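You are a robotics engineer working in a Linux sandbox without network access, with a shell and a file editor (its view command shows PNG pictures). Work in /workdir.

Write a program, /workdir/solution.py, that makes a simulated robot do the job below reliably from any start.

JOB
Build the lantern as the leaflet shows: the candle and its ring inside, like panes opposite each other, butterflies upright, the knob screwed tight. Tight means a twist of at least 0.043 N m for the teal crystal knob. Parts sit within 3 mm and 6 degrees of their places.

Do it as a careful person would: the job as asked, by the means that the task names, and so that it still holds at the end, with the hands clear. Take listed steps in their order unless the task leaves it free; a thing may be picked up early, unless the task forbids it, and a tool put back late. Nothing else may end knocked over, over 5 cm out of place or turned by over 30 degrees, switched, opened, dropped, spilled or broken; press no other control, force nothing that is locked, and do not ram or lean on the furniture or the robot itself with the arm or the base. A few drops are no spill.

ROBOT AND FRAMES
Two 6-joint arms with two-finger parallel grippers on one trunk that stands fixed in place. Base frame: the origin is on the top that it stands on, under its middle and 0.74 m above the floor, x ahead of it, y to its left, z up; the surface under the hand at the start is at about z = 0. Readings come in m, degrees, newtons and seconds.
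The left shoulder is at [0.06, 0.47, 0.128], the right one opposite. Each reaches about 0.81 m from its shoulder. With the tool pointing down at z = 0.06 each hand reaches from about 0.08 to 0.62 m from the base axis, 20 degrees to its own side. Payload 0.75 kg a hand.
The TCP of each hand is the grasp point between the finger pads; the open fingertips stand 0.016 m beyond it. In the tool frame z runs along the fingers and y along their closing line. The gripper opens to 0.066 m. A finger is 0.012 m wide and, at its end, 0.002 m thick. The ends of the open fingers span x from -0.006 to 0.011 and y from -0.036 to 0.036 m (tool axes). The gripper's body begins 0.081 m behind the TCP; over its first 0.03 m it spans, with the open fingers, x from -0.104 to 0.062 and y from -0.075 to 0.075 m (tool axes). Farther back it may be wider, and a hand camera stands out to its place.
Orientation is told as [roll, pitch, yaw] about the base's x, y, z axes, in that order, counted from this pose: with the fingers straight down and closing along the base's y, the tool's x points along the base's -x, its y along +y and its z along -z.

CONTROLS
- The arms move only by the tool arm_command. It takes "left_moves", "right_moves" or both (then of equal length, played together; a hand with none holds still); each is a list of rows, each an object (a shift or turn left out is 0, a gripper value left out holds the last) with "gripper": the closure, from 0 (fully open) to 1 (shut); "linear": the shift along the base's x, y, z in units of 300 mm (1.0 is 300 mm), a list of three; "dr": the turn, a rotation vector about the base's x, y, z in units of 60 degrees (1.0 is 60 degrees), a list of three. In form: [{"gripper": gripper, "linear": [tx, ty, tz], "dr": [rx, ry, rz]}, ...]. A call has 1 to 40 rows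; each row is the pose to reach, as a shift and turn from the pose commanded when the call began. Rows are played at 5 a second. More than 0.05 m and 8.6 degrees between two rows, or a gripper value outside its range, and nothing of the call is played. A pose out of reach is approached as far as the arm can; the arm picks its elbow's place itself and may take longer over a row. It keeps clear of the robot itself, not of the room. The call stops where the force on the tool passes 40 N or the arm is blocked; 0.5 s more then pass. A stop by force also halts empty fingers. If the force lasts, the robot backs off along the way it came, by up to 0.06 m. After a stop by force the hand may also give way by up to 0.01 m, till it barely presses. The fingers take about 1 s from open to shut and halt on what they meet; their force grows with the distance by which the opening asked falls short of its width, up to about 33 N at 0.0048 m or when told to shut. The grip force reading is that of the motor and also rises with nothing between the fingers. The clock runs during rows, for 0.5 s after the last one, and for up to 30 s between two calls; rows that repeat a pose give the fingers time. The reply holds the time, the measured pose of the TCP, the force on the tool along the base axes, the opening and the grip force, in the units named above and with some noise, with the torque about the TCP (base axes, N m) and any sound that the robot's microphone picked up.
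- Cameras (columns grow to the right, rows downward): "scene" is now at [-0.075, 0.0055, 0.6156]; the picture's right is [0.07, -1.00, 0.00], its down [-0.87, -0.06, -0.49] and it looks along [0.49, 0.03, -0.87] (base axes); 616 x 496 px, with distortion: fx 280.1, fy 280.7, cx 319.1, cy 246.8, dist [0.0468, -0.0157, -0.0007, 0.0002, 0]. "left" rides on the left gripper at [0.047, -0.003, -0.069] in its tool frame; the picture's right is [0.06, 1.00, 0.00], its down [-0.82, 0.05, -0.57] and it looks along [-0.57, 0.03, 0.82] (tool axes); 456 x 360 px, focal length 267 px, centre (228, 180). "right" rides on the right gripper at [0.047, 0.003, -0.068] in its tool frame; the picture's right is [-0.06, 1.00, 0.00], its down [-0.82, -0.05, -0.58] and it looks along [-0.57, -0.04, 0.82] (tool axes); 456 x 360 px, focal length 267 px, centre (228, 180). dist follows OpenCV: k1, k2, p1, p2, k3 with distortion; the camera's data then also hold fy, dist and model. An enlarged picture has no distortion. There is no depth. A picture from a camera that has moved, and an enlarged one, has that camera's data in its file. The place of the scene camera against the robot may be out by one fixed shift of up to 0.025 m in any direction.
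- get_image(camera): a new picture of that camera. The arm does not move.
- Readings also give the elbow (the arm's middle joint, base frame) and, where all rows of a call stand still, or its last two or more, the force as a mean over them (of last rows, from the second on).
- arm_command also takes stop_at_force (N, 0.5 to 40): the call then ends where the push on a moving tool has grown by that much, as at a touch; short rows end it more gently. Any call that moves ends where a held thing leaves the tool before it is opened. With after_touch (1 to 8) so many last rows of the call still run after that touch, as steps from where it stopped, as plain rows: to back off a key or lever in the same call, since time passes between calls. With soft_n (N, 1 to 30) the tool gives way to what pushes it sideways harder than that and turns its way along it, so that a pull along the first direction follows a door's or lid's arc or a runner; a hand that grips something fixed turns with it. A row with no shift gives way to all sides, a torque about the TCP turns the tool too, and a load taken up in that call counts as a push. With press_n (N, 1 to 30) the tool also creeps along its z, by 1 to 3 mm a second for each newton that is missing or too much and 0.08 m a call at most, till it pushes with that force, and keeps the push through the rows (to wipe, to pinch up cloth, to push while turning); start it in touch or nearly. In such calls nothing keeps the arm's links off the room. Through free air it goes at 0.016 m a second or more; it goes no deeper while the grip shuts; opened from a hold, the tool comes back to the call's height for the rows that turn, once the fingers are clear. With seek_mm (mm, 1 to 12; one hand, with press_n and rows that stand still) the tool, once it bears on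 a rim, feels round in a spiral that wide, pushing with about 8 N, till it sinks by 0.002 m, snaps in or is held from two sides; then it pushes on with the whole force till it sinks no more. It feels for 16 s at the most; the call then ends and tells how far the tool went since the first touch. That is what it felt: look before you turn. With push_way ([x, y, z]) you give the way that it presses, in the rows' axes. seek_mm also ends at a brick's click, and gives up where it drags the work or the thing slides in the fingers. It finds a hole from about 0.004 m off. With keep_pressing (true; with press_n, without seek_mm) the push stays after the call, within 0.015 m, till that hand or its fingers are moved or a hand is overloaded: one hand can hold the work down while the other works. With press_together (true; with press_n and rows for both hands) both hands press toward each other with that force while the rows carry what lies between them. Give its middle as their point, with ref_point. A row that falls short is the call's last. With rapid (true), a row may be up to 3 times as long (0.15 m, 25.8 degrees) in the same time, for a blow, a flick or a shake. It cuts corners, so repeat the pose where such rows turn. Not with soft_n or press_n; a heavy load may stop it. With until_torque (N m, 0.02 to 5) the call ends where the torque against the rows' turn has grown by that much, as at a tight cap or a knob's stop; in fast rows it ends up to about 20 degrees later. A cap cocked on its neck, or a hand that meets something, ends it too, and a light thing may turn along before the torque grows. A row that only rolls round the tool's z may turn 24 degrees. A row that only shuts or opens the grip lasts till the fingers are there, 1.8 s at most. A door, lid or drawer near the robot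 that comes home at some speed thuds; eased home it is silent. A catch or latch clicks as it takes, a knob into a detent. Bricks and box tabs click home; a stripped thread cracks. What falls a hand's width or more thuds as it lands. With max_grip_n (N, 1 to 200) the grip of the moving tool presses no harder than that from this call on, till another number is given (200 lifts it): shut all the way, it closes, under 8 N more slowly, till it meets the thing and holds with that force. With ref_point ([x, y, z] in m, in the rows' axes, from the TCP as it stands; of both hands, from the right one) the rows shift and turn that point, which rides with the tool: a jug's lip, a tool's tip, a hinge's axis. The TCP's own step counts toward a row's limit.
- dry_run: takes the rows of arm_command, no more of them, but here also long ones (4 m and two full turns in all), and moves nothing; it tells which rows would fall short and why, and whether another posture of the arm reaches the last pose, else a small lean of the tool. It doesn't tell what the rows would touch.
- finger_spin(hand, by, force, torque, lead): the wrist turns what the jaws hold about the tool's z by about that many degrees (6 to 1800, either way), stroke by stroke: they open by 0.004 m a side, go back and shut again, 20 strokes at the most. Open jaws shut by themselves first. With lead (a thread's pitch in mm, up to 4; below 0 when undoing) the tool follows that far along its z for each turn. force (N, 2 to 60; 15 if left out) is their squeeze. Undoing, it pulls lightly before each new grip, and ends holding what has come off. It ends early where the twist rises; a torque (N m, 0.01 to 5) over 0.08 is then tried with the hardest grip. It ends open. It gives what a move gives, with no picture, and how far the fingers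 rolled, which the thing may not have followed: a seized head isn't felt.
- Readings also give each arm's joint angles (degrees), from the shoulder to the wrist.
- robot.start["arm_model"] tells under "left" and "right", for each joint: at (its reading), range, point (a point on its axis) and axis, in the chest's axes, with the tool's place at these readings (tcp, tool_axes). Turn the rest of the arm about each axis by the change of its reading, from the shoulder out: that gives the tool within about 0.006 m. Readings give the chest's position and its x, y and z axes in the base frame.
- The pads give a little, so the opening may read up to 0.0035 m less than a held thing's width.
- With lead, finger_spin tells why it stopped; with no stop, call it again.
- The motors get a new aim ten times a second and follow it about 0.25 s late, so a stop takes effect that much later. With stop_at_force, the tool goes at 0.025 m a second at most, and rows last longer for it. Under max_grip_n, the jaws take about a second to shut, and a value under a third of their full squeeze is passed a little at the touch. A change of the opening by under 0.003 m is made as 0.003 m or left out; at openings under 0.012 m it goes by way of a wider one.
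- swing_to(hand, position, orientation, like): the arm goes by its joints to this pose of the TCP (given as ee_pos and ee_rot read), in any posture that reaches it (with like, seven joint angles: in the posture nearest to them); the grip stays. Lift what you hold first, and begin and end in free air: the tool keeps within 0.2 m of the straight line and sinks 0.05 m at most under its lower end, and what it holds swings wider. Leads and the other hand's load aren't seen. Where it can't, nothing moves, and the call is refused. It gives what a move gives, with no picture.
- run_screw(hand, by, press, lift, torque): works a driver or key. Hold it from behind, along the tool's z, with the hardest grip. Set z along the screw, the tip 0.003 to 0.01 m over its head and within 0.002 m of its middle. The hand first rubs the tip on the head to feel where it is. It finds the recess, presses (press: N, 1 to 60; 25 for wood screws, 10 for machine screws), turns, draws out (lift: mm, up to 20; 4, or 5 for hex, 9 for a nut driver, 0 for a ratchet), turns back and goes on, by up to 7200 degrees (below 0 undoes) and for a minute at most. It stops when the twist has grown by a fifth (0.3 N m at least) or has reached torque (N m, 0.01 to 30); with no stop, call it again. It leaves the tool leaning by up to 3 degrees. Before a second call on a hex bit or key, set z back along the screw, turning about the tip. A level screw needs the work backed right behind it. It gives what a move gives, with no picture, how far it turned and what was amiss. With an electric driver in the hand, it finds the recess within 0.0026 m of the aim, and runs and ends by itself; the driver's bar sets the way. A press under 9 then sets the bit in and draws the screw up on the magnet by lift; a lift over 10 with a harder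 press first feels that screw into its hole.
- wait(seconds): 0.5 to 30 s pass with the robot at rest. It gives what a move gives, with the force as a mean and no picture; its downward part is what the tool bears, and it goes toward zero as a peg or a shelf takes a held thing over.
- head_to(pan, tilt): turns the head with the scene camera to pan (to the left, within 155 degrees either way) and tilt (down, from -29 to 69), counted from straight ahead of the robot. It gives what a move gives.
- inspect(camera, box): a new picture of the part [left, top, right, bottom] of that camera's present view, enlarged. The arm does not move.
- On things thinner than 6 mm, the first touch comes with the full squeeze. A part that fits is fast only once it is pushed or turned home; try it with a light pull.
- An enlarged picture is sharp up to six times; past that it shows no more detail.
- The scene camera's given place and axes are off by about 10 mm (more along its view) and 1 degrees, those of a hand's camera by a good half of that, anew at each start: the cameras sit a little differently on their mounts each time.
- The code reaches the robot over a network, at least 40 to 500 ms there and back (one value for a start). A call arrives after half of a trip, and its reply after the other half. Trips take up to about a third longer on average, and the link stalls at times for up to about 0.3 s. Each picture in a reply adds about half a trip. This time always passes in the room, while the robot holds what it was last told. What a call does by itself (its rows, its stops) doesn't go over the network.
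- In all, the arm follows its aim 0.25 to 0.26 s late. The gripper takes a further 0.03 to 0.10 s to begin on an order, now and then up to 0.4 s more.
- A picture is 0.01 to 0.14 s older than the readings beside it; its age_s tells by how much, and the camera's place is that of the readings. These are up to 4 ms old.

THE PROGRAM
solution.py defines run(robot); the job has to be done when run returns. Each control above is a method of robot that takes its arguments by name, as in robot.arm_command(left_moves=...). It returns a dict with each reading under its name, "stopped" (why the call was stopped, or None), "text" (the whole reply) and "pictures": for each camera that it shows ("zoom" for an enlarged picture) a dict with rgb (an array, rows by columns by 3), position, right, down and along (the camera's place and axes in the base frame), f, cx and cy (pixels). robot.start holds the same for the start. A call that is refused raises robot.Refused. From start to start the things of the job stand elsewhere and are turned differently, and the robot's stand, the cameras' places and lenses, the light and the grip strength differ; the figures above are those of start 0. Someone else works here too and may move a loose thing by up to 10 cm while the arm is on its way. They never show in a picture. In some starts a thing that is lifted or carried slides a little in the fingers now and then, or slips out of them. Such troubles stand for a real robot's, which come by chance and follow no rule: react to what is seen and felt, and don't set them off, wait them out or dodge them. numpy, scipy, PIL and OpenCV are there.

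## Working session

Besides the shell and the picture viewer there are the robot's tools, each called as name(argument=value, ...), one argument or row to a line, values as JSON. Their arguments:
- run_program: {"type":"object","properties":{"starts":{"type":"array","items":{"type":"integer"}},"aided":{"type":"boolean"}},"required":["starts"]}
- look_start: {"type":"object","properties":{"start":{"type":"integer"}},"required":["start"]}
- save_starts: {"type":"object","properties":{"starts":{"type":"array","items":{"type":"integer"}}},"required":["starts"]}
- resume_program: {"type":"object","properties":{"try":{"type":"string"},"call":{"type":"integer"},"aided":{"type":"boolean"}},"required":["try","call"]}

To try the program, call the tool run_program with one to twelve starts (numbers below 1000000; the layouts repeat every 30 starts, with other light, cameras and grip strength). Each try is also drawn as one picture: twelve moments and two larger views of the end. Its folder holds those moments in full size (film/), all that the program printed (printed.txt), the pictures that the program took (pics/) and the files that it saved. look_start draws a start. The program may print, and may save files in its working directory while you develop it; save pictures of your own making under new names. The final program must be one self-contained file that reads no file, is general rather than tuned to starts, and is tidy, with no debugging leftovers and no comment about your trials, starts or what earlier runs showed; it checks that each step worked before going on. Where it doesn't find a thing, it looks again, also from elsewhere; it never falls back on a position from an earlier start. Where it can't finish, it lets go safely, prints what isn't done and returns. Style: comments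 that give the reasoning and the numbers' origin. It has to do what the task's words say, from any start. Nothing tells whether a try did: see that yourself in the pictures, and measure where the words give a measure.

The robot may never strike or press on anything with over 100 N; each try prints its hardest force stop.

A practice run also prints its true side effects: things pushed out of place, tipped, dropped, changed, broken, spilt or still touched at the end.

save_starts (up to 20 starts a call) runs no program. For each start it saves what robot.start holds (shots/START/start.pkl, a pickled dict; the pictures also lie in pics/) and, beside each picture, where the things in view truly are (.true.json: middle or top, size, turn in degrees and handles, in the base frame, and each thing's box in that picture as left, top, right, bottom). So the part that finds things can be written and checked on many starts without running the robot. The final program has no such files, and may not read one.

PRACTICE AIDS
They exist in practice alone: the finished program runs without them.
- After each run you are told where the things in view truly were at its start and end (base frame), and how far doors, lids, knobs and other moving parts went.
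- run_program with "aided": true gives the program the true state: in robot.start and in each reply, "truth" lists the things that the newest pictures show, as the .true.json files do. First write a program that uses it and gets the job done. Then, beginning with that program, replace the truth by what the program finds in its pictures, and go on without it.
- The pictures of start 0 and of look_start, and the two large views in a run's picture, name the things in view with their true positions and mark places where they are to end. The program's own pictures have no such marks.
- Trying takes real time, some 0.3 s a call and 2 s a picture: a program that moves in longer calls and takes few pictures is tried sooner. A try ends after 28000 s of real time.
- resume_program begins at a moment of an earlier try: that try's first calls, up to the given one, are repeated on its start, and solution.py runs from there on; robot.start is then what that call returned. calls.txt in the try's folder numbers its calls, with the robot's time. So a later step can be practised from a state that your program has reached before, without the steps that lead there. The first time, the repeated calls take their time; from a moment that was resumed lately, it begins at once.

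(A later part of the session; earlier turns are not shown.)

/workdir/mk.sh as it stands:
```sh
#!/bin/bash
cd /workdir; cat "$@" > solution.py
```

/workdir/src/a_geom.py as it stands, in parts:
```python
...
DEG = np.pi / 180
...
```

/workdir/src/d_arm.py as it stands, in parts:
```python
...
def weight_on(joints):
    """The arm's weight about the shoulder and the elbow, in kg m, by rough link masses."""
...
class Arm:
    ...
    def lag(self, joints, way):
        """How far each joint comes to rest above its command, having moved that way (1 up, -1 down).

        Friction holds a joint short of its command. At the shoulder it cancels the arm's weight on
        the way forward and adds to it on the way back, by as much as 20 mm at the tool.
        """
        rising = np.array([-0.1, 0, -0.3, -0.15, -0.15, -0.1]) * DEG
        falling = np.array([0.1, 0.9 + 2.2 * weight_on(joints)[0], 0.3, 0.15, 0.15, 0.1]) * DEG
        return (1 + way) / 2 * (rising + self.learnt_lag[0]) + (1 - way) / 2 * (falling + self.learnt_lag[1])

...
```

```bash
cd /workdir && cat src/e_bench.py src/f_find.py
```

```text
# ------------------------------------------------------------------------------------ the bench

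TABLE = block(1000, 1400, -50, 0, x=250, spacing=1.0)
MAST = hull(oblong(110, 110, 0), oblong(110, 110, 90), oblong(200, 110, 700, x=-70), spacing=20 * MM)
# Until things are found, all below the posts' tips (147 mm) and an uncalibrated arm's error is taken as full.
UNKNOWN = block(1000, 1400, -50, 175, x=250, spacing=1.0)
# The leaflet leans back by 30 degrees, from just behind the board's far edge. In the board's axes.
LEAFLET = hull(oblong(200, 600, 0, x=262, y=20), oblong(50, 600, 275, x=337, y=20), spacing=20 * MM)
NEAREST_BOARD = shift(0.21)  # a board can lie no nearer than against the mast
TRAVEL_GAP = 15 * MM  # covers how far an arm strays from its path on the move
ABOVE_FINGERS = 14 * DEG  # things are looked at this far above the picture's middle, clear of the fingers


class Thing:
    """Something on the bench. `on` is the rack or base that it is fitted to and moves with."""

    def __init__(self, shape, pose=None, on=None, name=None):
        self.shape, self.pose, self.on, self.name = shape, pose, on, name or shape.name

    @property
    def middle(self):
        return self.shape.middle(self.pose)


def around(shape, pose, margin):
    """Points that enclose a thing with a margin."""
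    points = np.vstack([solid.points[::3] for solid in shape.at(pose)])
    return np.vstack([points + margin * way for way in np.r_[np.eye(3), -np.eye(3)]])


class Bench:
    """Keeps track of where things are, and moves the arms about without touching them."""

    def __init__(self, robot):
        readings = dict(robot.start)
        self.arms = [Arm(robot, side, readings) for side in ('left', 'right')]
        self.board, self.base = Thing(BOARD), Thing(BASE)
        self.things = [self.board, self.base]
        self.surveyed = False
        self.chance = np.random.default_rng(0)

    def other(self, arm):
        return self.arms[arm is self.arms[0]]

    def place(self, thing, pose):
        """Notes a new pose, for the thing and all that is fitted to it."""
        for rider in self.things:
            if rider.on is thing:
                self.place(rider, pose @ inverse(thing.pose) @ rider.pose)
        thing.pose = pose

    def solids(self, but=()):
        """The solids of the things at rest."""
        but = [*but, *(arm.load for arm in self.arms)]
        return [MAST] + [solid for thing in self.things if thing.pose is not None and thing not in but
                         for solid in thing.shape.at(thing.pose)]

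    def obstacles(self, but=()):
        leaflet = LEAFLET.at(NEAREST_BOARD if self.board.pose is None else self.board.pose)
        return self.solids(but) + [leaflet, TABLE if self.surveyed else UNKNOWN]

    # ---- travel

    def route(self, arm, goal, obstacles, opening):
        """Postures that lead to the goal joints with room to spare, by the shortest free detour."""
        def room(joints):
            return gap(arm.solids(joints, opening, loaded=True), obstacles, TRAVEL_GAP)

        def leg(first, last):
            # At the arm's full reach, 4 degrees of waist or shoulder are one row's 48 mm.
            count = int(max(np.abs(last - first) / DEG / (4, 4, 6, 8, 8, 8))) + 1
            return list(np.linspace(first, last, count + 1)[1:])

        def free(first, last):
            key = first.tobytes() + last.tobytes()
            if key not in known:
                # Only near its two ends may the way be as tight as it is there.
                known[key] = all(arm.allows(joints) or not arm.allows(start) for joints in leg(first, last)) and all(
                    room(joints) >= min(TRAVEL_GAP, *(tight + 50 * MM * np.abs(joints - end)[:3].max()
                                                      for end, tight in ends)) for joints in leg(first, last))
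            return known[key]

        def near(joints):
            tool = arm.tool_at(joints)
            options = [arm.joints_for(raised(tool, rise * MM) @ shift(z=-back * MM))
                       for rise, back in ((30, 0), (70, 0), (130, 0), (0, 50), (50, 50), (110, 70))]
            options += [joints + np.array([0, -back, fold, 0, 0, 0]) * DEG for back, fold in ((15, 0), (30, 15))]
            return [joints] + [option for option in options if arm.allows(option)]

        start, known = arm.joints, {}
        ends = [(joints, room(joints) - 2 * MM) for joints in (start, goal)]
        middles = [arm.joints_for(arm.rest)] + list((start + goal) / 2 + self.chance.normal(
            (0, -15, -5, 0, 0, 0), (15, 10, 15, 15, 20, 30), (8, 6)) * DEG)
        detours = [[]] + [[middle] for middle in middles if arm.allows(middle)]
        ways = [[start, first, *detour, last, goal]
                for first, detour, last in itertools.product(near(start), detours, near(goal))]
        ways.sort(key=lambda way: np.linalg.norm(np.diff(way, axis=0) * (2, 2, 1.5, 1, 1, 0.5), axis=1).sum())
        for way in ways:
            legs = [(first, last) for first, last in zip(way, way[1:]) if first is not last]
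            if all(free(*ends_of_leg) for ends_of_leg in legs):
                return [joints for ends_of_leg in legs for joints in leg(*ends_of_leg)]
        return None

    def travel(self, arm, tool, opening=None):
        """Takes the hand to a pose through free air, first sending the other arm off if need be."""
        other = self.other(arm)
        widest = max(opening or 0, arm.reading('opening'))
        postures = self.route(arm, arm.joints_for(tool), self.obstacles() + other.solids(loaded=True), widest)
        if postures is not None and gap(arm.solids(postures[-1], widest, loaded=True),
                                        other.solids(loaded=True)) > 8 * MM:
            arm.follow(postures, opening=opening)
        elif tool is not arm.rest and not self.resting(other):
            self.travel(other, other.rest)
            self.travel(arm, tool, opening)
        else:
            raise Trouble(f'there is no free way for the {arm.side} arm')

    @staticmethod
    def resting(arm):
        return apart(arm.tool, arm.rest)[0] < 40 * MM

    def make_room(self, arm, needed):
        """Sends the other arm to rest if it is close to the solids that this one will need."""
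        other = self.other(arm)
        if gap(needed, other.solids(loaded=True)) < 25 * MM and not self.resting(other):
            self.travel(other, other.rest)

    # ---- looking

    def viewpoints(self, arm, target, distances, tilts):
        """Tool poses within reach from which the camera sees a point, with the lines of sight."""
        for yaw, tilt, distance in itertools.product(range(-160, 161, 20), tilts, distances):
            attitude = pointing(arm.bearing(target) + yaw * DEG, tilt * DEG)
            camera = arm.camera_on(attitude)
            sight = camera[:3, :3] @ (0, -np.sin(ABOVE_FINGERS), np.cos(ABOVE_FINGERS))
            tool = shift(*(target - distance * sight - camera[:3, 3])) @ attitude
            if arm.reaches(tool):
                yield tool, sight, distance

    def go_and_look(self, arms, target, distances, dislike, keep_off=()):
        """Takes one of the arms to the free viewpoint least disliked, counting the way there too."""
        options = []
        for arm in arms:
            joints = arm.joints
            for tool, sight, distance in self.viewpoints(arm, target, distances, range(-35, 56, 15)):
                way = np.abs(arm.joints_for(tool) - joints).max()
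                options.append((dislike(sight, distance) + 0.15 * way, arm, tool))
        obstacles = self.obstacles() + list(keep_off)
        for _, arm, tool in sorted(options, key=lambda option: option[0]):
            if gap(arm.solids(arm.joints_for(tool), FULLY_OPEN), obstacles) > 20 * MM:
                self.travel(arm, tool, FULLY_OPEN)
                return arm
        raise Trouble('there is no free place to look from')

    def view(self, arm, points=None):
        return View(*arm.photograph(points), [solid for each in self.arms for solid in each.solids()])

    def look_down(self, target, distance, points=None, unlike=()):
        """A view from above with an empty hand; from another side than the views `unlike`."""
        def dislike(sight, away):
            alike = [sight @ (target - view.eye) / np.linalg.norm(target - view.eye) for view in unlike]
            hidden = any(solid.entry(target - away * sight, sight[None])[0] < away - 30 * MM for solid in solids)
            return (np.arccos(-sight[Z]) + 4 * abs(away - distance) + hidden
                    + sum(3 * max(0.6 - np.arccos(min(cosine, 1)), 0) for cosine in alike))

        solids = self.solids()
        arm = self.go_and_look([arm for arm in self.arms if not arm.load], target,
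                               distance * np.array([0.85, 1, 1.25, 1.6]), dislike)
        sight_line = hull(target + grid(40 * MM, 40 * MM), [arm.camera_on(arm.tool)[:3, 3]], spacing=20 * MM)
        self.make_room(arm, [sight_line])
        return self.view(arm, points)


# ------------------------------------------------------------------------- calibrating, finding

# Spreads for fit(), in level axes about a thing's middle.
ANYHOW = np.r_[[4 * MM] * 3, 4 * DEG, 4 * DEG, 8 * DEG]
LEVEL = np.r_[4 * MM, 4 * MM, 0.4 * MM, 0.2 * DEG, 0.2 * DEG, 8 * DEG]
SEEN = 0.55  # things in plain view meet 0.7 to 0.9 of their outline, chance fits under 0.45
# Points whose views cover the part of the bench that the hands can reach, the middle first.
LOOKOUTS = [(0.30, -0.02), (0.42, -0.02), (0.16, -0.02), (0.08, -0.22), (0.24, -0.27), (0.40, -0.27),
            (0.40, 0.22), (0.24, 0.22), (0.06, 0.16)]
TILE = 44 * MM  # within this a thing's picture keeps its form, so that scan() need only shift it


def peaks(scores, poses, shifts, count):
    """The best-scoring poses of a scan, without their close neighbours."""
    best = []
    for k in np.argsort(-scores.max(1))[:20 * count]:
        pose = shift(*shifts[scores[k].argmax()]) @ poses[k]
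        if len(best) < count and all((apart(pose, earlier) > (8 * MM, 25 * DEG)).any() for earlier in best):
            best.append(pose)
    return best


def nearest_twin(shape, pose, reference):
    return min(shape.twins(pose), key=lambda twin: apart(twin, reference)[1])


class Finder(Bench):
    """Finds things with the hand cameras."""

    def __init__(self, robot):
        super().__init__(robot)
        self.sightings = []  # one list for each place that the base has been in

    # ---- calibration

    def spot_base(self, view, near, reach):
        """The base's pose as a camera sees it whose own pose is still off by centimetres, or None."""
        view.hide([])
        poses = [shift(*(near + tile)) @ shift(z=lift * MM) @ turn(Z, yaw * DEG)
                 for tile in grid(reach, TILE) for lift in (-16, 0, 16, 32) for yaw in range(0, 90, 6)]
        shifts = grid(TILE / 2, 4 * MM)
        fits = []
        for pose in peaks(scan(BASE, poses, shifts, [view], 3 * MM), poses, shifts, 8):
            for width in (5 * MM, 2 * MM):
                pose, share = fit(BASE, pose, [view], shift(*BASE.middle(pose)), 3 * ANYHOW, width)
            fits.append((share, pose))
        share, pose = max(fits, key=lambda pair: pair[0])
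        return pose if share > 0.68 else None  # the roof, as wide but without a cup, gets up to 0.6

    def sight_base(self, arm, count):
        """Pictures of the base from postures as unlike each other as possible."""
        obstacles, target = self.obstacles(), self.base.middle
        postures = np.array([arm.joints_for(tool) for tool, _, _ in
                             self.viewpoints(arm, target, (0.2, 0.25, 0.3, 0.35), range(-50, 21, 10))])
        postures = postures[[gap(arm.solids(joints, FULLY_OPEN), obstacles) > 20 * MM for joints in postures]]
        chosen = [self.chance.integers(len(postures))]
        while len(chosen) < count:
            unlike = np.linalg.norm((postures[:, None] - postures[chosen]) * (3, 3, 3, 2, 2, 1), axis=2)
            chosen.append(unlike.min(1).argmax())
        if not self.resting(self.other(arm)):
            self.travel(self.other(arm), self.other(arm).rest)
        sightings = []
        for joints in sorted(postures[chosen], key=lambda joints: joints[5]):
            self.travel(arm, arm.tool_at(joints), FULLY_OPEN)
            view = self.view(arm, around(BASE, self.base.pose, (10 if self.sightings else 35) * MM))
            pose = self.spot_base(view, target * (1, 1, 0), 0 if self.sightings else TILE)
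            if pose is not None:
                corners = apply(nearest_twin(BASE, pose, self.base.pose), square(114, 20))
                sightings.append((arm, arm.joints, view, view.project(corners)[0]))
        return sightings

    def adjust(self, sightings):
        """Fits both arms' errors and the base's places to all sightings; returns each one's miss in pixels."""
        def misses(values):
            for arm, errors in zip(self.arms, values[:unknowns].reshape(2, -1)):
                arm.errors = errors * ERROR_SPREAD
            result = []
            for (x, y, yaw), group in zip(values[unknowns:].reshape(-1, 3), sightings):
                self.base.pose = shift(x, y, BOARD.height) @ turn(Z, yaw)
                for arm, joints, view, pixels in group[1]:
                    local = apply(inverse(arm.camera_on(arm.tool_at(joints))) @ self.base.pose, square(114, 20))
                    result.append(view.centre + view.f * local[:, :2] / local[:, 2:] - pixels)
            return np.array(result).reshape(-1, 8)

        unknowns = 2 * len(ERROR_SPREAD)
        values = np.concatenate([arm.errors / ERROR_SPREAD for arm in self.arms]
                                + [(*pose[:2, 3], heading(pose)) for pose, _ in sightings])
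        trust = 1
        for tolerated in (8, 3, 1, 1):
            # A corner is good to 0.4 pixels. Sightings that stay far off are given less and less weight.
            values = least_squares(lambda v: np.r_[(misses(v) * trust).ravel() / 0.4, v[:unknowns]], values,
                                   x_scale='jac', max_nfev=4).x
            miss = np.sqrt((misses(values) ** 2).mean(1))
            trust = 1 / (1 + (miss[:, None] / tolerated) ** 2)
        return miss

    def calibrate(self, count):
        """Adds that many sightings of the base by each arm, where it stands now, to the calibration."""
        before = [arm.errors for arm in self.arms]
        group = [sighting for arm in self.arms for sighting in self.sight_base(arm, count)]
        if all(sum(sighting[0] is arm for sighting in group) > count / 2 for arm in self.arms):
            miss = self.adjust(self.sightings + [(self.base.pose, group)])[-len(group):]
            if (miss < 1).sum() >= 1.4 * count:
                self.sightings.append((self.base.pose, group))
                return
        for arm, errors in zip(self.arms, before):
            arm.errors = errors
        raise Trouble('the sightings of the base do not agree')

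    def find_base_roughly(self):
        for x, y in LOOKOUTS:
            target = np.array([x, y, 0])
            self.base.pose = self.spot_base(self.look_down(target, 0.33), target, 4 * TILE)
            if self.base.pose is not None:
                return
        raise Trouble('the base is nowhere to be seen')

    # ---- finding

    def top_under(self, point, but):
        """The height of the table, board, rack or base at a point."""
        tops = [thing.shape.solids[0].at(thing.pose) for thing in self.things
                if thing.shape in (BOARD, BASE, POST_RACK, PANE_RACK) and thing.pose is not None and thing is not but]
        return max([0] + [top.high[Z] for top in tops
                          if top.distance(np.array([[point[X], point[Y], top.high[Z] - 4 * MM]]))[0] < 0])

    def resting_poses(self, thing, spots):
        """Poses in which a loose thing could rest at these spots, turned in steps of 7 mm at its rim."""
        shape = thing.shape
        attitudes = [] if shape in (POST, PANE) else [(np.eye(4), 2 * np.pi / shape.folds)]
        attitudes += [(ON_ITS_SIDE[shape], 2 * np.pi)] if shape in ON_ITS_SIDE else []
        turned = [turn(Z, yaw) @ attitude for attitude, span in attitudes
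                  for yaw in np.linspace(0, span, int(span * shape.radius / (7 * MM)) + 1, endpoint=False)]
        return [shift(spot[X], spot[Y], top) @ pose for spot in spots
                for top in {round(self.top_under(spot + corner, thing), 3) for corner in grid(TILE / 2, TILE / 2)}
                for pose in turned]

    def refine(self, thing, pose, views):
        """Fits a thing at rest: level on the top under it, unless it clearly leans, as over an edge."""
        shape = thing.shape
        level = fit(shape, pose, views, shift(*shape.middle(pose)), LEVEL, 3 * MM)
        leaning = fit(shape, level[0], views, shift(*shape.middle(pose)), ANYHOW, 3 * MM)
        return leaning if leaning[1] > level[1] + 0.06 else level

    def pick_out(self, thing, views, spots):
        """Looks for a loose thing around these spots of the views. Returns its pose or None."""
        others = self.solids(but=[thing, self.board] + [rider for rider in self.things if rider.on is thing])
        for view in views:
            view.hide(others)
        poses, shifts = self.resting_poses(thing, spots), grid(TILE / 2, 3.7 * MM)
        fits = [self.refine(thing, pose, views)
                for pose in peaks(scan(thing.shape, poses, shifts, views, 2.5 * MM), poses, shifts, 12)]
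        for pose, share in sorted(fits, key=lambda pair: -pair[1]):
            if share > SEEN and (thing is self.board or gap(thing.shape.at(pose), others) > -4 * MM):
                return pose
        return None
```

```bash
cd /workdir && cat dev/dbg.py dev/vt.py exp/s1.py dev/mont.py; ls runs shots | head -80
```

```text
# ======================= development overlay (not part of the final program) =======================
import pickle, time, glob, sys, traceback
np.set_printoptions(precision=2, suppress=True, linewidth=170)
def fe(a,b):
    e=difference(a,b); return '%5.1f %5.1f %5.1f |%5.1f %5.1f %5.1f'%(*(e[:3]/MM),*(e[3:]/DEG))
LOG=open('log.txt','w'); T0=time.time()
def log(*a): print('%4d %5.0f %4.0f'%(PX.n,PX.t,time.time()-T0),*a,file=LOG,flush=True)
class Proxy:
    def __init__(s,robot):
        s.r=robot; s.start=robot.start; s.Refused=robot.Refused; s.n=0; s.t=0; s.truth=robot.start.get('truth'); s.calls=[]
    def __getattr__(s,name):
        if name.startswith('__'): raise AttributeError(name)
        def f(**k):
            s.n+=1; r=getattr(s.r,name)(**k); s.t=r.get('time_s',s.t); s.truth=r.get('truth')
            s.calls.append((s.n,name,k,{a:b for a,b in r.items() if a not in('pictures','text')}))
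            odd=[l for l in r['text'].split('\n') if l and not l.startswith(('left','right','time','chest','head','hardest','stops'))] if name not in ('get_image','inspect') else []
            if odd: log('TEXT',odd)
            return r
        return f
VIEWS=[]
_view=Bench.view
def view(self,arm,points=None):
    v=_view(self,arm,points); v.id=len(VIEWS)
    VIEWS.append(dict(png=cv2.imencode('.png',v.rgb)[1],f=v.f,cx=v.centre[0]+.5,cy=v.centre[1]+.5,T=v.camera,side=arm.side,n=PX.n,truth=PX.truth,
        q=[a.joints for a in self.arms],open=[a.reading('opening') for a in self.arms],err=[a.errors for a in self.arms],mount=[a.mount for a in self.arms],
        things=[(t.name,t.shape.name,t.pose) for t in self.things],load=[(self.things.index(a.load),a.in_hand) if a.load else None for a in self.arms],
        tag='/'.join(f.name for f in traceback.extract_stack()[-4:-1])))
    return v
Bench.view=view
def save(): pickle.dump(dict(views=VIEWS,calls=PX.calls),open('state.pkl','wb'))
# helpers for looking at fits
import sys,glob,pickle,time
sys.path.insert(0,'/workdir/dev')
from mont import montage
exec(''.join(open(f).read() for f in sorted(glob.glob('/workdir/src/[a-y]_*.py'))))
np.set_printoptions(precision=2,suppress=True,linewidth=170)
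def load(n): return pickle.load(open(glob.glob('/workdir/runs/%03d_*'%n)[0]+'/state.pkl','rb'))
def fe(a,b):
    e=difference(a,b); return '%5.1f %5.1f %5.1f |%5.1f %5.1f %5.1f'%(*(e[:3]/MM),*(e[3:]/DEG))
def draw(v,items,crop=True,n=450,hid=True):
    P=[]
    for sh,T,col in items:
        p,_=sh.edges(T,v.eye)
        if hid and v.free is not None: p=p[v.sees(p)]
        P.append((v.project(p)[0],col))
    a=np.vstack([p for p,_ in P]); a=a[((a>0)&(a<v.size)).all(1)]
    if crop and len(a): c=(a.min(0)+a.max(0))/2; w=(a.max(0)-a.min(0)).max()*0.58+4
    else: c=v.size/2; w=v.size[0]/2
    s=n/2/w; M=np.array([[s,0,n/2-s*c[0]],[0,s,n/2-s*c[1]]])
    im=cv2.warpAffine(np.ascontiguousarray(v.rgb[...,::-1]),M,(n,n),flags=cv2.INTER_CUBIC)
    for p,col in P:
        for u in np.clip(p@M[:,:2].T+M[:,2],-99,2000): cv2.circle(im,(int(u[0]*16),int(u[1]*16)),16,col,-1,cv2.LINE_AA,4)
    return im
RED=(0,0,255);GRN=(0,255,0);BLU=(255,80,0)
def run(robot):
  global PX
  PX=Proxy(robot); b=Finder(PX)
  try:
    for a in b.arms: a.start()
    b.find_base_roughly(); log('base',b.base.middle)
    _a=b.adjust
    def adj(s): m=_a(s); log('miss',m); return m
    b.adjust=adj
    b.calibrate(7); log('cal',b.base.middle*1e3,heading(b.base.pose)/DEG)
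    for a in b.arms: log(a.errors/ERROR_SPREAD); log(a.learnt_lag/DEG)
    for x,y in LOOKOUTS: b.look_down(np.array([x,y,0]),0.33)
    log('done')
  finally: save()
import sys,cv2,numpy as np
def montage(ims,cols,out,labels=None,scale=1):
    h=max(i.shape[0] for i in ims); w=max(i.shape[1] for i in ims)
    rows=(len(ims)+cols-1)//cols
    M=np.zeros((rows*h,cols*w,3),np.uint8)
    for k,i in enumerate(ims):
        r,c=divmod(k,cols); M[r*h:r*h+i.shape[0],c*w:c*w+i.shape[1]]=i
        if labels: cv2.putText(M,str(labels[k]),(c*w+4,r*h+18),0,0.6,(0,255,255),2)
    if scale!=1: M=cv2.resize(M,None,fx=scale,fy=scale,interpolation=cv2.INTER_AREA if scale<1 else cv2.INTER_CUBIC)
    cv2.imwrite(out,M)
if __name__=='__main__':
    out=sys.argv[1]; cols=int(sys.argv[2]); sc=float(sys.argv[3]); fs=sys.argv[4:]
    montage([cv2.imread(f) for f in fs],cols,out,['/'.join(f.replace('/pics','').split('/')[-2:])[-22:-4] for f in fs],sc)
runs:
002_start1
004_start22
005_start1
006_start1
007_start2
008_start22
009_start22
010_start22
011_start22
012_start22
013_start22
014_start22
015_start22
016_start22
017_start22
018_start22
019_start22
020_start22
021_start22
022_start22
023_start22
024_start22
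025_start22
026_start22
027_start0

shots:
0
1
10
11
12
13
14
15
16
17
18
19
2
20
21
22
23
24
25
26
27
28
29
3
30
31
32
33
34
35
36
37
38
39
4
5
6
7
8
9
```

View /workdir/start0/pics/000_scene.png

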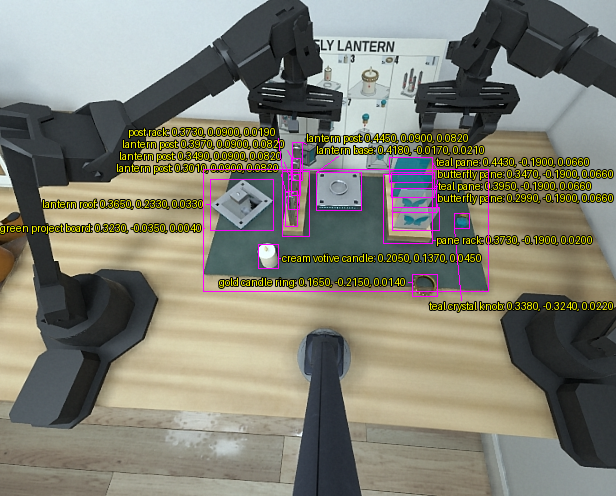

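```bash
cd /workdir && ls runs/027_start0 runs/024_start22 shots/0 shots/0/pics; cat shots/0/pics/*scene*.true.json | head -c 5000; echo; cat runs/027_start0/log.txt; ls exp
```

```text
runs/024_start22:
calls.txt
film
film.png
pics
printed.txt
solution.py
state.pkl

runs/027_start0:
calls.txt
film
film.png
log.txt
pics
printed.txt
solution.py
state.pkl

shots/0:
pics
start.pkl

shots/0/pics:
000_left.json
000_left.png
000_left.true.json
000_right.json
000_right.png
000_right.true.json
000_scene.json
000_scene.png
000_scene.true.json
{"time_s": 0.0, "things": [{"name": "lantern base", "centre": [0.418, -0.017, 0.021], "size": [0.114, 0.114, 0.026], "yaw": 2.0, "tilt": 0, "foot_top_z": [0.008, 0.034], "box": [316, 172, 361, 210]}, {"name": "cream votive candle", "centre": [0.205, 0.137, 0.045], "size": [0.038, 0.038, 0.073], "yaw": -117.0, "tilt": 0, "foot_top_z": [0.008, 0.081], "box": [258, 244, 278, 268]}, {"name": "gold candle ring", "centre": [0.165, -0.215, 0.014], "size": [0.048, 0.048, 0.012], "yaw": 45.0, "tilt": 0, "foot_top_z": [0.008, 0.02], "box": [412, 274, 437, 296]}, {"name": "lantern post", "centre": [0.301, 0.09, 0.082], "size": [0.016, 0.016, 0.129], "yaw": -90.0, "tilt": 0, "foot_top_z": [0.017, 0.146], "box": [285, 191, 297, 226]}, {"name": "butterfly pane", "centre": [0.299, -0.19, 0.066], "size": [0.078, 0.003, 0.104], "yaw": -90.0, "tilt": 2, "foot_top_z": [0.014, 0.118], "box": [392, 207, 439, 230]}, {"name": "lantern post", "centre": [0.349, 0.09, 0.082], "size": [0.016, 0.016, 0.129], "yaw": -90.0, "tilt": 0, "foot_top_z": [0.017, 0.146], "box": [288, 174, 299, 209]}, {"name": "teal pane", "centre": [0.395, -0.19, 0.066], "size": [0.078, 0.003, 0.104], "yaw": -90.0, "tilt": 2, "foot_top_z": [0.014, 0.118], "box": [391, 172, 434, 197]}, {"name":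 "lantern post", "centre": [0.397, 0.09, 0.082], "size": [0.016, 0.016, 0.129], "yaw": -90.0, "tilt": 0, "foot_top_z": [0.017, 0.146], "box": [291, 158, 300, 195]}, {"name": "butterfly pane", "centre": [0.347, -0.19, 0.066], "size": [0.078, 0.003, 0.104], "yaw": -90.0, "tilt": 2, "foot_top_z": [0.014, 0.118], "box": [392, 188, 436, 212]}, {"name": "lantern post", "centre": [0.445, 0.09, 0.082], "size": [0.016, 0.016, 0.129], "yaw": -90.0, "tilt": 0, "foot_top_z": [0.017, 0.146], "box": [292, 142, 302, 180]}, {"name": "teal pane", "centre": [0.443, -0.19, 0.066], "size": [0.078, 0.003, 0.104], "yaw": -90.0, "tilt": 2, "foot_top_z": [0.014, 0.118], "box": [389, 157, 432, 182]}, {"name": "lantern roof", "centre": [0.365, 0.233, 0.033], "size": [0.114, 0.114, 0.05], "yaw": -126.0, "tilt": 0, "foot_top_z": [0.008, 0.058], "box": [210, 179, 273, 230]}, {"name": "teal crystal knob", "centre": [0.338, -0.324, 0.022], "size": [0.027, 0.027, 0.034], "yaw": -18.0, "tilt": 90, "foot_top_z": [0.008, 0.035], "box": [454, 213, 469, 228]}, {"name": "post rack", "centre": [0.373, 0.09, 0.019], "size": [0.05, 0.19, 0.022], "yaw": -90.0, "tilt": 0, "foot_top_z": [0.008, 0.03], "box": [282, 171, 309, 236]}, {"name": "pane rack", "centre": [0.373, -0.19, 0.02], "size": [0.1, 0.19, 0.024], "yaw": -90.0, "tilt": 0, "foot_top_z": [0.008, 0.032], "box": [383, 174, 432, 243]}, {"name": "green project board", "centre": [0.323, -0.035, 0.004], "size": [0.64, 0.32, 0.008], "yaw": -90.0, "tilt": 0, "foot_top_z": [0.0, 0.008], "box": [203, 169, 488, 291]}]}
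   5     8    7 base [ 0.42 -0.    0.02]
  39    87   59 miss [0.9  0.24 0.95 0.33 0.31 0.28 0.39 0.33 0.27 0.26 0.68 0.53 0.33 0.37]
  39    87   59 cal [411.33 -17.87  21.  ] 2.445056286193806
  39    87   59 [-0.3   0.25  0.89  0.4   0.27  1.23 -0.07 -0.88 -0.04  0.01 -0.31 -0.46 -0.96 -0.14  0.41  0.37  0.01 -0.12 -0.86 -0.14]
  39    87   59 [[-0.32  0.01  0.18 -0.2  -0.3  -0.19]
 [ 0.11 -0.01  0.87  0.12  0.27  0.16]]
  39    87   59 [ 0.15 -0.41  0.29 -0.45  1.13  1.39  0.29 -0.31  0.04 -0.01 -0.2  -0.11 -0.01  0.07  0.73  0.57 -1.6  -0.03 -0.4   0.2 ]
  39    87   59 [[-0.11  0.1  -0.03 -0.12 -0.29 -0.34]
 [ 0.07  0.    0.97  0.11  0.29  0.14]]
  58   118   79 done
e1.py
e10.py
e11.py
e12.py
e13.py
e14.py
e15.py
e2.py
e3.py
e4.py
e5.py
e6.py
e7.py
e8.py
e9.py
s1.py
```

```bash
cd /workdir && python - <<'E'
import re
p='src/d_arm.py'; s=open(p).read()
s=s.replace("rising = np.array([-0.1, 0, -0.3, -0.15, -0.15, -0.1]) * DEG","rising = np.array([-0.22, 0, -0.25, -0.3, -0.4, -0.3]) * DEG")
s=s.replace("falling = np.array([0.1, 0.9 + 2.2 * weight_on(joints)[0], 0.3, 0.15, 0.15, 0.1]) * DEG","falling = np.array([0.22, 0.9 + 2.2 * weight_on(joints)[0], 0.9, 0.3, 0.4, 0.3]) * DEG")
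open(p,'w').write(s)
E
./mk.sh src/[a-f]_*.py dev/dbg.py exp/s1.py
```

```text
(no output)
```

run_program(
  starts=[4,5,6,8,10,12,13,26],
  aided=true,
)

```text
start 4: the program ran to its end; ended at 105 s after 57 calls; force stops 0; side effects: none; picture: runs/028_start4/film.png
truly, at the start (base frame, m): lantern base middle [0.287, -0.057, 0.021], turned -168.0 degrees; cream votive candle middle [0.001, 0.1, 0.037], turned 22.0 degrees; gold candle ring middle [0.104, -0.048, 0.014], turned -153.0 degrees; lantern post middle [0.201, 0.09, 0.082], turned -90.0 degrees; butterfly pane middle [0.199, -0.19, 0.066], turned -90.0 degrees; lantern post middle [0.249, 0.09, 0.082], turned -90.0 degrees; teal pane middle [0.295, -0.19, 0.066], turned -90.0 degrees; lantern post middle [0.297, 0.09, 0.082], turned -90.0 degrees; butterfly pane middle [0.247, -0.19, 0.066], turned -90.0 degrees; lantern post middle [0.345, 0.09, 0.082], turned -90.0 degrees; teal pane middle [0.343, -0.19, 0.066], turned -90.0 degrees; lantern roof middle [0.347, 0.27, 0.033], turned -128.0 degrees; teal crystal knob middle [0.231, -0.325, 0.022], turned -87.0 degrees; pane rack middle [0.273, -0.19, 0.02], turned -90.0 degrees; post rack middle [0.273, 0.09, 0.019], turned -90.0 degrees; green project board middle [0.223, -0.035, 0.004], turned -90.0 degrees
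truly, at the end (base frame, m): lantern base middle [0.287, -0.057, 0.021], turned -168.0 degrees; cream votive candle middle [0.001, 0.1, 0.037], turned 22.0 degrees; gold candle ring middle [0.104, -0.048, 0.014], turned -153.0 degrees; lantern post middle [0.201, 0.09, 0.082], turned -90.0 degrees; butterfly pane middle [0.199, -0.19, 0.066], turned -90.0 degrees; lantern post middle [0.249, 0.09, 0.082], turned -90.0 degrees; teal pane middle [0.295, -0.19, 0.066], turned -90.0 degrees; lantern post middle [0.297, 0.09, 0.082], turned -90.0 degrees; butterfly pane middle [0.247, -0.19, 0.066], turned -90.0 degrees; lantern post middle [0.345, 0.09, 0.082], turned -90.0 degrees; teal pane middle [0.343, -0.19, 0.066], turned -90.0 degrees; lantern roof middle [0.347, 0.27, 0.033], turned -128.0 degrees; teal crystal knob middle [0.231, -0.325, 0.022], turned -87.0 degrees; pane rack middle [0.273, -0.19, 0.02], turned -90.0 degrees; leaflet middle [0.49, -0.035, 0.133], turned -90.0 degrees; post rack middle [0.273, 0.09, 0.019], turned -90.0 degrees

start 5: the program crashed; ended at 0 s after 1 calls; force stops 0; side effects: none; picture: runs/028_start5/film.png
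truly, at the start (base frame, m): lantern base middle [0.346, -0.035, 0.021], turned -43.0 degrees; cream votive candle middle [0.145, 0.094, 0.045], turned 103.0 degrees; gold candle ring middle [0.12, -0.191, 0.014], turned 120.0 degrees; lantern post middle [0.251, 0.09, 0.082], turned -90.0 degrees; butterfly pane middle [0.249, -0.19, 0.066], turned -90.0 degrees; lantern post middle [0.299, 0.09, 0.082], turned -90.0 degrees; teal pane middle [0.345, -0.19, 0.066], turned -90.0 degrees; lantern post middle [0.347, 0.09, 0.082], turned -90.0 degrees; butterfly pane middle [0.297, -0.19, 0.066], turned -90.0 degrees; lantern post middle [0.395, 0.09, 0.082], turned -90.0 degrees; teal pane middle [0.393, -0.19, 0.066], turned -90.0 degrees; lantern roof middle [0.295, 0.237, 0.033], turned 71.0 degrees; teal crystal knob middle [0.226, -0.378, 0.013], turned -52.0 degrees; post rack middle [0.323, 0.09, 0.019], turned -90.0 degrees; leaflet middle [0.54, -0.035, 0.133], turned -90.0 degrees; green project board middle [0.273, -0.035, 0.004], turned -90.0 degrees
truly, at the end (base frame, m): lantern base middle [0.346, -0.035, 0.021], turned -43.0 degrees; cream votive candle middle [0.145, 0.094, 0.045], turned 103.0 degrees; gold candle ring middle [0.12, -0.191, 0.014], turned 120.0 degrees; lantern post middle [0.251, 0.09, 0.082], turned -90.0 degrees; butterfly pane middle [0.249, -0.19, 0.066], turned -90.0 degrees; lantern post middle [0.299, 0.09, 0.082], turned -90.0 degrees; teal pane middle [0.345, -0.19, 0.066], turned -90.0 degrees; lantern post middle [0.347, 0.09, 0.082], turned -90.0 degrees; butterfly pane middle [0.297, -0.19, 0.066], turned -90.0 degrees; lantern post middle [0.395, 0.09, 0.082], turned -90.0 degrees; teal pane middle [0.393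, -0.19, 0.066], turned -90.0 degrees; lantern roof middle [0.295, 0.237, 0.033], turned 71.0 degrees; teal crystal knob middle [0.226, -0.378, 0.013], turned -52.0 degrees; post rack middle [0.323, 0.09, 0.019], turned -90.0 degrees; leaflet middle [0.54, -0.035, 0.133], turned -90.0 degrees; green project board middle [0.273, -0.035, 0.004], turned -90.0 degrees
Traceback (most recent call last):
  File "solution.py", line 985, in run
    for a in b.arms: a.start()
                     ~~~~~~~^^
  File "solution.py", line 542, in start
    self.take_note(self.robot.swing_to(hand=self.side, position=self.commanded[:3, 3].tolist(),
                   ~~~~~~~~~~~~~~~~~~~^^^^^^^^^^^^^^^^^^^^^^^^^^^^^^^^^^^^^^^^^^^^^^^^^^^^^^^^^
  File "solution.py", line 964, in f
    s.n+=1; r=getattr(s.r,name)(**k); s.t=r.get('time_s',s.t); s.truth=r.get('truth')
              ~~~~~~~~~~~~~~~~~^^^^^
Refused: it found no way there; nothing moved

start 6: the program ran to its end; ended at 115 s after 59 calls; force stops 0; side effects: none; picture: runs/028_start6/film.png
truly, at the start (base frame, m): lantern base middle [0.301, -0.018, 0.021], turned -96.0 degrees; cream votive candle middle [0.143, 0.113, 0.045], turned -9.0 degrees; gold candle ring middle [0.145, -0.045, 0.014], turned -23.0 degrees; lantern post middle [0.201, 0.09, 0.082], turned -90.0 degrees; butterfly pane middle [0.199, -0.19, 0.066], turned -90.0 degrees; lantern post middle [0.249, 0.09, 0.082], turned -90.0 degrees; teal pane middle [0.295, -0.19, 0.066], turned -90.0 degrees; lantern post middle [0.297, 0.09, 0.082], turned -90.0 degrees; butterfly pane middle [0.247, -0.19, 0.066], turned -90.0 degrees; lantern post middle [0.345, 0.09, 0.082], turned -90.0 degrees; teal pane middle [0.343,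 -0.19, 0.066], turned -90.0 degrees; lantern roof middle [0.262, 0.301, 0.032], turned 165.0 degrees; teal crystal knob middle [0.144, -0.26, 0.022], turned -130.0 degrees; leaflet middle [0.499, 0.067, 0.133], turned -90.0 degrees; post rack middle [0.273, 0.09, 0.019], turned -90.0 degrees; pane rack middle [0.273, -0.19, 0.02], turned -90.0 degrees
truly, at the end (base frame, m): lantern base middle [0.301, -0.018, 0.021], turned -96.0 degrees; cream votive candle middle [0.143, 0.113, 0.045], turned -9.0 degrees; gold candle ring middle [0.145, -0.045, 0.014], turned -23.0 degrees; lantern post middle [0.201, 0.09, 0.082], turned -90.0 degrees; butterfly pane middle [0.199, -0.19, 0.066], turned -90.0 degrees; lantern post middle [0.249, 0.09, 0.082], turned -90.0 degrees; teal pane middle [0.295, -0.19, 0.066], turned -90.0 degrees; lantern post middle [0.297, 0.09, 0.082], turned -90.0 degrees; butterfly pane middle [0.247, -0.19, 0.066], turned -90.0 degrees; lantern post middle [0.345, 0.09, 0.082], turned -90.0 degrees; teal pane middle [0.343, -0.19, 0.066], turned -90.0 degrees; lantern roof middle [0.262, 0.301, 0.032], turned 165.0 degrees; teal crystal knob middle [0.144, -0.26, 0.022], turned -130.0 degrees; pane rack middle [0.273, -0.19, 0.02], turned -90.0 degrees; post rack middle [0.273, 0.09, 0.019], turned -90.0 degrees; green project board middle [0.223, -0.035, 0.004], turned -90.0 degrees

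start 8: the program crashed; ended at 122 s after 57 calls; force stops 0; side effects: none; picture: runs/028_start8/film.png
truly, at the start (base frame, m): lantern base middle [0.314, -0.042, 0.021], turned 136.0 degrees; cream votive candle middle [0.093, 0.05, 0.037], turned -55.0 degrees; gold candle ring middle [0.153, -0.194, 0.014], turned -153.0 degrees; lantern post middle [0.251, 0.09, 0.082], turned -90.0 degrees; butterfly pane middle [0.249, -0.19, 0.066], turned -90.0 degrees; lantern post middle [0.299, 0.09, 0.082], turned -90.0 degrees; teal pane middle [0.345, -0.19, 0.066], turned -90.0 degrees; lantern post middle [0.347, 0.09, 0.082], turned -90.0 degrees; butterfly pane middle [0.297, -0.19, 0.066], turned -90.0 degrees; lantern post middle [0.395, 0.09, 0.082], turned -90.0 degrees; teal pane middle [0.393, -0.19, 0.066], turned -90.0 degrees; lantern roof middle [0.348, 0.272, 0.033], turned 36.0 degrees; teal crystal knob middle [0.262, -0.304, 0.022], turned -104.0 degrees; post rack middle [0.323, 0.09, 0.019], turned -90.0 degrees; green project board middle [0.273, -0.035, 0.004], turned -90.0 degrees; leaflet middle [0.54, -0.035, 0.133], turned -90.0 degrees
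truly, at the end (base frame, m): lantern base middle [0.314, -0.042, 0.021], turned 136.0 degrees; cream votive candle middle [0.093, 0.05, 0.037], turned -55.0 degrees; gold candle ring middle [0.153, -0.194, 0.014], turned -153.0 degrees; lantern post middle [0.251, 0.09, 0.082], turned -90.0 degrees; butterfly pane middle [0.249, -0.19, 0.066], turned -90.0 degrees; lantern post middle [0.299, 0.09, 0.082], turned -90.0 degrees; teal pane middle [0.345, -0.19, 0.066], turned -90.0 degrees; lantern post middle [0.347, 0.09, 0.082], turned -90.0 degrees; butterfly pane middle [0.297, -0.19, 0.066], turned -90.0 degrees; lantern post middle [0.395, 0.09, 0.082], turned -90.0 degrees; teal pane middle [0.393, -0.19, 0.066], turned -90.0 degrees; lantern roof middle [0.348, 0.272, 0.033], turned 36.0 degrees; teal crystal knob middle [0.262, -0.304, 0.022], turned -104.0 degrees; post rack middle [0.323, 0.09, 0.019], turned -90.0 degrees; pane rack middle [0.323, -0.19, 0.02], turned -90.0 degrees; green project board middle [0.273, -0.035, 0.004], turned -90.0 degrees
Traceback (most recent call last):
  File "solution.py", line 992, in run
    for x,y in LOOKOUTS: b.look_down(np.array([x,y,0]),0.33)
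                         ~~~~~~~~~~~^^^^^^^^^^^^^^^^^^^^^^^^
  File "solution.py", line 787, in look_down
    arm = self.go_and_look([arm for arm in self.arms if not arm.load], target,
  File "solution.py", line 771, in go_and_look
    self.travel(arm, tool, FULLY_OPEN)
    ~~~~~~~~~~~^^^^^^^^^^^^^^^^^^^^^^^
  File "solution.py", line 734, in travel
    self.travel(arm, tool, opening)
    ~~~~~~~~~~~^^^^^^^^^^^^^^^^^^^^
  File "solution.py", line 736, in travel
    raise Trouble(f'there is no free way for the {arm.side} arm')
<run_path>.Trouble: there is no free way for the left arm

start 10: the program ran to its end; ended at 130 s after 58 calls; force stops 0; side effects: none; picture: runs/028_start10/film.png
truly, at the start (base frame, m): lantern base middle [0.311, -0.04, 0.021], turned 178.0 degrees; cream votive candle middle [0.11, 0.149, 0.019], turned 92.0 degrees; gold candle ring middle [0.223, -0.216, 0.014], turned 165.0 degrees; lantern post middle [0.301, 0.09, 0.082], turned -90.0 degrees; butterfly pane middle [0.299, -0.19, 0.066], turned -90.0 degrees; lantern post middle [0.349, 0.09, 0.082], turned -90.0 degrees; teal pane middle [0.395, -0.19, 0.066], turned -90.0 degrees; lantern post middle [0.397, 0.09, 0.082], turned -90.0 degrees; butterfly pane middle [0.347, -0.19, 0.066], turned -90.0 degrees; lantern post middle [0.445, 0.09, 0.082], turned -90.0 degrees; teal pane middle [0.443, -0.19, 0.066], turned -90.0 degrees; lantern roof middle [0.375, 0.277, 0.033], turned 73.0 degrees; teal crystal knob middle [0.337, -0.317, 0.022], turned 130.0 degrees; pane rack middle [0.373, -0.19, 0.02], turned -90.0 degrees; post rack middle [0.373, 0.09, 0.019], turned -90.0 degrees; green project board middle [0.323, -0.035, 0.004], turned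 -90.0 degrees
truly, at the end (base frame, m): lantern base middle [0.311, -0.04, 0.021], turned 178.0 degrees; cream votive candle middle [0.11, 0.149, 0.019], turned 92.0 degrees; gold candle ring middle [0.223, -0.216, 0.014], turned 165.0 degrees; lantern post middle [0.301, 0.09, 0.082], turned -90.0 degrees; butterfly pane middle [0.299, -0.19, 0.066], turned -90.0 degrees; lantern post middle [0.349, 0.09, 0.082], turned -90.0 degrees; teal pane middle [0.395, -0.19, 0.066], turned -90.0 degrees; lantern post middle [0.397, 0.09, 0.082], turned -90.0 degrees; butterfly pane middle [0.347, -0.19, 0.066], turned -90.0 degrees; lantern post middle [0.445, 0.09, 0.082], turned -90.0 degrees; teal pane middle [0.443, -0.19, 0.066], turned -90.0 degrees; lantern roof middle [0.375, 0.277, 0.033], turned 73.0 degrees; teal crystal knob middle [0.337, -0.317, 0.022], turned 130.0 degrees; pane rack middle [0.373, -0.19, 0.02], turned -90.0 degrees; leaflet middle [0.59, -0.035, 0.133], turned -90.0 degrees; green project board middle [0.323, -0.035, 0.004], turned -90.0 degrees

start 12: the program ran to its end; ended at 108 s after 58 calls; force stops 0; side effects: none; picture: runs/028_start12/film.png
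truly, at the start (base frame, m): lantern base middle [0.247, -0.047, 0.021], turned 103.0 degrees; cream votive candle middle [0.014, 0.174, 0.019], turned 85.0 degrees; gold candle ring middle [0.124, -0.235, 0.014], turned 86.0 degrees; lantern post middle [0.199, 0.101, 0.082], turned -90.0 degrees; butterfly pane middle [0.197, -0.179, 0.066], turned -90.0 degrees; lantern post middle [0.247, 0.101, 0.082], turned -90.0 degrees; teal pane middle [0.293, -0.179, 0.066], turned -90.0 degrees; lantern post middle [0.295, 0.101, 0.082], turned -90.0 degrees; butterfly pane middle [0.245, -0.179, 0.066], turned -90.0 degrees; lantern post middle [0.343, 0.101, 0.082], turned -90.0 degrees; teal pane middle [0.341, -0.179, 0.066], turned -90.0 degrees; lantern roof middle [0.239, 0.313, 0.032], turned -17.0 degrees; teal crystal knob middle [0.34, -0.297, 0.022], turned -84.0 degrees; post rack middle [0.271, 0.101, 0.019], turned -90.0 degrees; pane rack middle [0.271, -0.179, 0.02], turned -90.0 degrees; green project board middle [0.221, -0.024, 0.004], turned -90.0 degrees
truly, at the end (base frame, m): lantern base middle [0.247, -0.047, 0.021], turned 103.0 degrees; cream votive candle middle [0.014, 0.174, 0.019], turned 85.0 degrees; gold candle ring middle [0.124, -0.235, 0.014], turned 86.0 degrees; lantern post middle [0.199, 0.101, 0.082], turned -90.0 degrees; butterfly pane middle [0.197, -0.179, 0.066], turned -90.0 degrees; lantern post middle [0.247, 0.101, 0.082], turned -90.0 degrees; teal pane middle [0.293, -0.179, 0.066], turned -90.0 degrees; lantern post middle [0.295, 0.101, 0.082], turned -90.0 degrees; butterfly pane middle [0.245, -0.179, 0.066], turned -90.0 degrees; lantern post middle [0.343, 0.101, 0.082], turned -90.0 degrees; teal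 pane middle [0.341, -0.179, 0.066], turned -90.0 degrees; lantern roof middle [0.239, 0.313, 0.032], turned -17.0 degrees; teal crystal knob middle [0.34, -0.297, 0.022], turned -84.0 degrees; pane rack middle [0.271, -0.179, 0.02], turned -90.0 degrees; leaflet middle [0.49, -0.035, 0.133], turned -90.0 degrees; post rack middle [0.271, 0.101, 0.019], turned -90.0 degrees

start 13: the program ran to its end; ended at 105 s after 59 calls; force stops 0; side effects: none; picture: runs/028_start13/film.png
truly, at the start (base frame, m): lantern base middle [0.46, -0.112, 0.021], turned -98.0 degrees; cream votive candle middle [0.104, -0.02, 0.037], turned 94.0 degrees; gold candle ring middle [0.223, -0.288, 0.014], turned 98.0 degrees; lantern post middle [0.351, 0.04, 0.082], turned -90.0 degrees; butterfly pane middle [0.349, -0.24, 0.066], turned -90.0 degrees; lantern post middle [0.399, 0.04, 0.082], turned -90.0 degrees; teal pane middle [0.445, -0.24, 0.066], turned -90.0 degrees; lantern post middle [0.447, 0.04, 0.082], turned -90.0 degrees; butterfly pane middle [0.397, -0.24, 0.066], turned -90.0 degrees; lantern post middle [0.495, 0.04, 0.082], turned -90.0 degrees; teal pane middle [0.493, -0.24, 0.066], turned -90.0 degrees; lantern roof middle [0.39, 0.245, 0.032], turned 67.0 degrees; teal crystal knob middle [0.394, -0.396, 0.022], turned 65.0 degrees; post rack middle [0.423, 0.04, 0.019], turned -90.0 degrees; pane rack middle [0.423, -0.24, 0.02], turned -90.0 degrees; green project board middle [0.373, -0.085, 0.004], turned -90.0 degrees
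truly, at the end (base frame, m): lantern base middle [0.46, -0.112, 0.021], turned -98.0 degrees; cream votive candle middle [0.104, -0.02, 0.037], turned 94.0 degrees; gold candle ring middle [0.223, -0.288, 0.014], turned 98.0 degrees; lantern post middle [0.351, 0.04, 0.082], turned -90.0 degrees; butterfly pane middle [0.349, -0.24, 0.066], turned -90.0 degrees; lantern post middle [0.399, 0.04, 0.082], turned -90.0 degrees; teal pane middle [0.445, -0.24, 0.066], turned -90.0 degrees; lantern post middle [0.447, 0.04, 0.082], turned -90.0 degrees; butterfly pane middle [0.397, -0.24, 0.066], turned -90.0 degrees; lantern post middle [0.495, 0.04, 0.082], turned -90.0 degrees; teal pane middle [0.493, -0.24, 0.066], turned -90.0 degrees; lantern roof middle [0.39, 0.245, 0.032], turned 67.0 degrees; teal crystal knob middle [0.394, -0.396, 0.022], turned 65.0 degrees; pane rack middle [0.423, -0.24, 0.02], turned -90.0 degrees; green project board middle [0.373, -0.085, 0.004], turned -90.0 degrees; leaflet middle [0.64, -0.085, 0.133], turned -90.0 degrees

start 26: the program ran to its end; ended at 122 s after 59 calls; force stops 0; side effects: none; picture: runs/028_start26/film.png
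truly, at the start (base frame, m): lantern base middle [0.251, -0.022, 0.021], turned 70.0 degrees; cream votive candle middle [0.118, 0.08, 0.045], turned -90.0 degrees; gold candle ring middle [0.114, -0.233, 0.014], turned -26.0 degrees; lantern post middle [0.201, 0.09, 0.082], turned -90.0 degrees; butterfly pane middle [0.199, -0.19, 0.066], turned -90.0 degrees; lantern post middle [0.249, 0.09, 0.082], turned -90.0 degrees; teal pane middle [0.295, -0.19, 0.066], turned -90.0 degrees; lantern post middle [0.297, 0.09, 0.082], turned -90.0 degrees; butterfly pane middle [0.247, -0.19, 0.066], turned -90.0 degrees; lantern post middle [0.345, 0.09, 0.082], turned -90.0 degrees; teal pane middle [0.343, -0.19, 0.066], turned -90.0 degrees; lantern roof middle [0.2, 0.23, 0.033], turned 98.0 degrees; teal crystal knob middle [0.264, -0.367, 0.015], turned -123.0 degrees; post rack middle [0.273, 0.09, 0.019], turned -90.0 degrees; pane rack middle [0.273, -0.19, 0.02], turned -90.0 degrees; green project board middle [0.223, -0.035, 0.004], turned -90.0 degrees
truly, at the end (base frame, m): lantern base middle [0.251, -0.022, 0.021], turned 70.0 degrees; cream votive candle middle [0.118, 0.08, 0.045], turned -90.0 degrees; gold candle ring middle [0.114, -0.233, 0.014], turned -26.0 degrees; lantern post middle [0.201, 0.09, 0.082], turned -90.0 degrees; butterfly pane middle [0.199, -0.19, 0.066], turned -90.0 degrees; lantern post middle [0.249, 0.09, 0.082], turned -90.0 degrees; teal pane middle [0.295, -0.19, 0.066], turned -90.0 degrees; lantern post middle [0.297, 0.09, 0.082], turned -90.0 degrees; butterfly pane middle [0.247, -0.19, 0.066], turned -90.0 degrees; lantern post middle [0.345, 0.09, 0.082], turned -90.0 degrees; teal pane middle [0.343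, -0.19, 0.066], turned -90.0 degrees; lantern roof middle [0.2, 0.23, 0.033], turned 98.0 degrees; teal crystal knob middle [0.264, -0.367, 0.015], turned -123.0 degrees; pane rack middle [0.273, -0.19, 0.02], turned -90.0 degrees; leaflet middle [0.49, -0.035, 0.133], turned -90.0 degrees; post rack middle [0.273, 0.09, 0.019], turned -90.0 degrees
```

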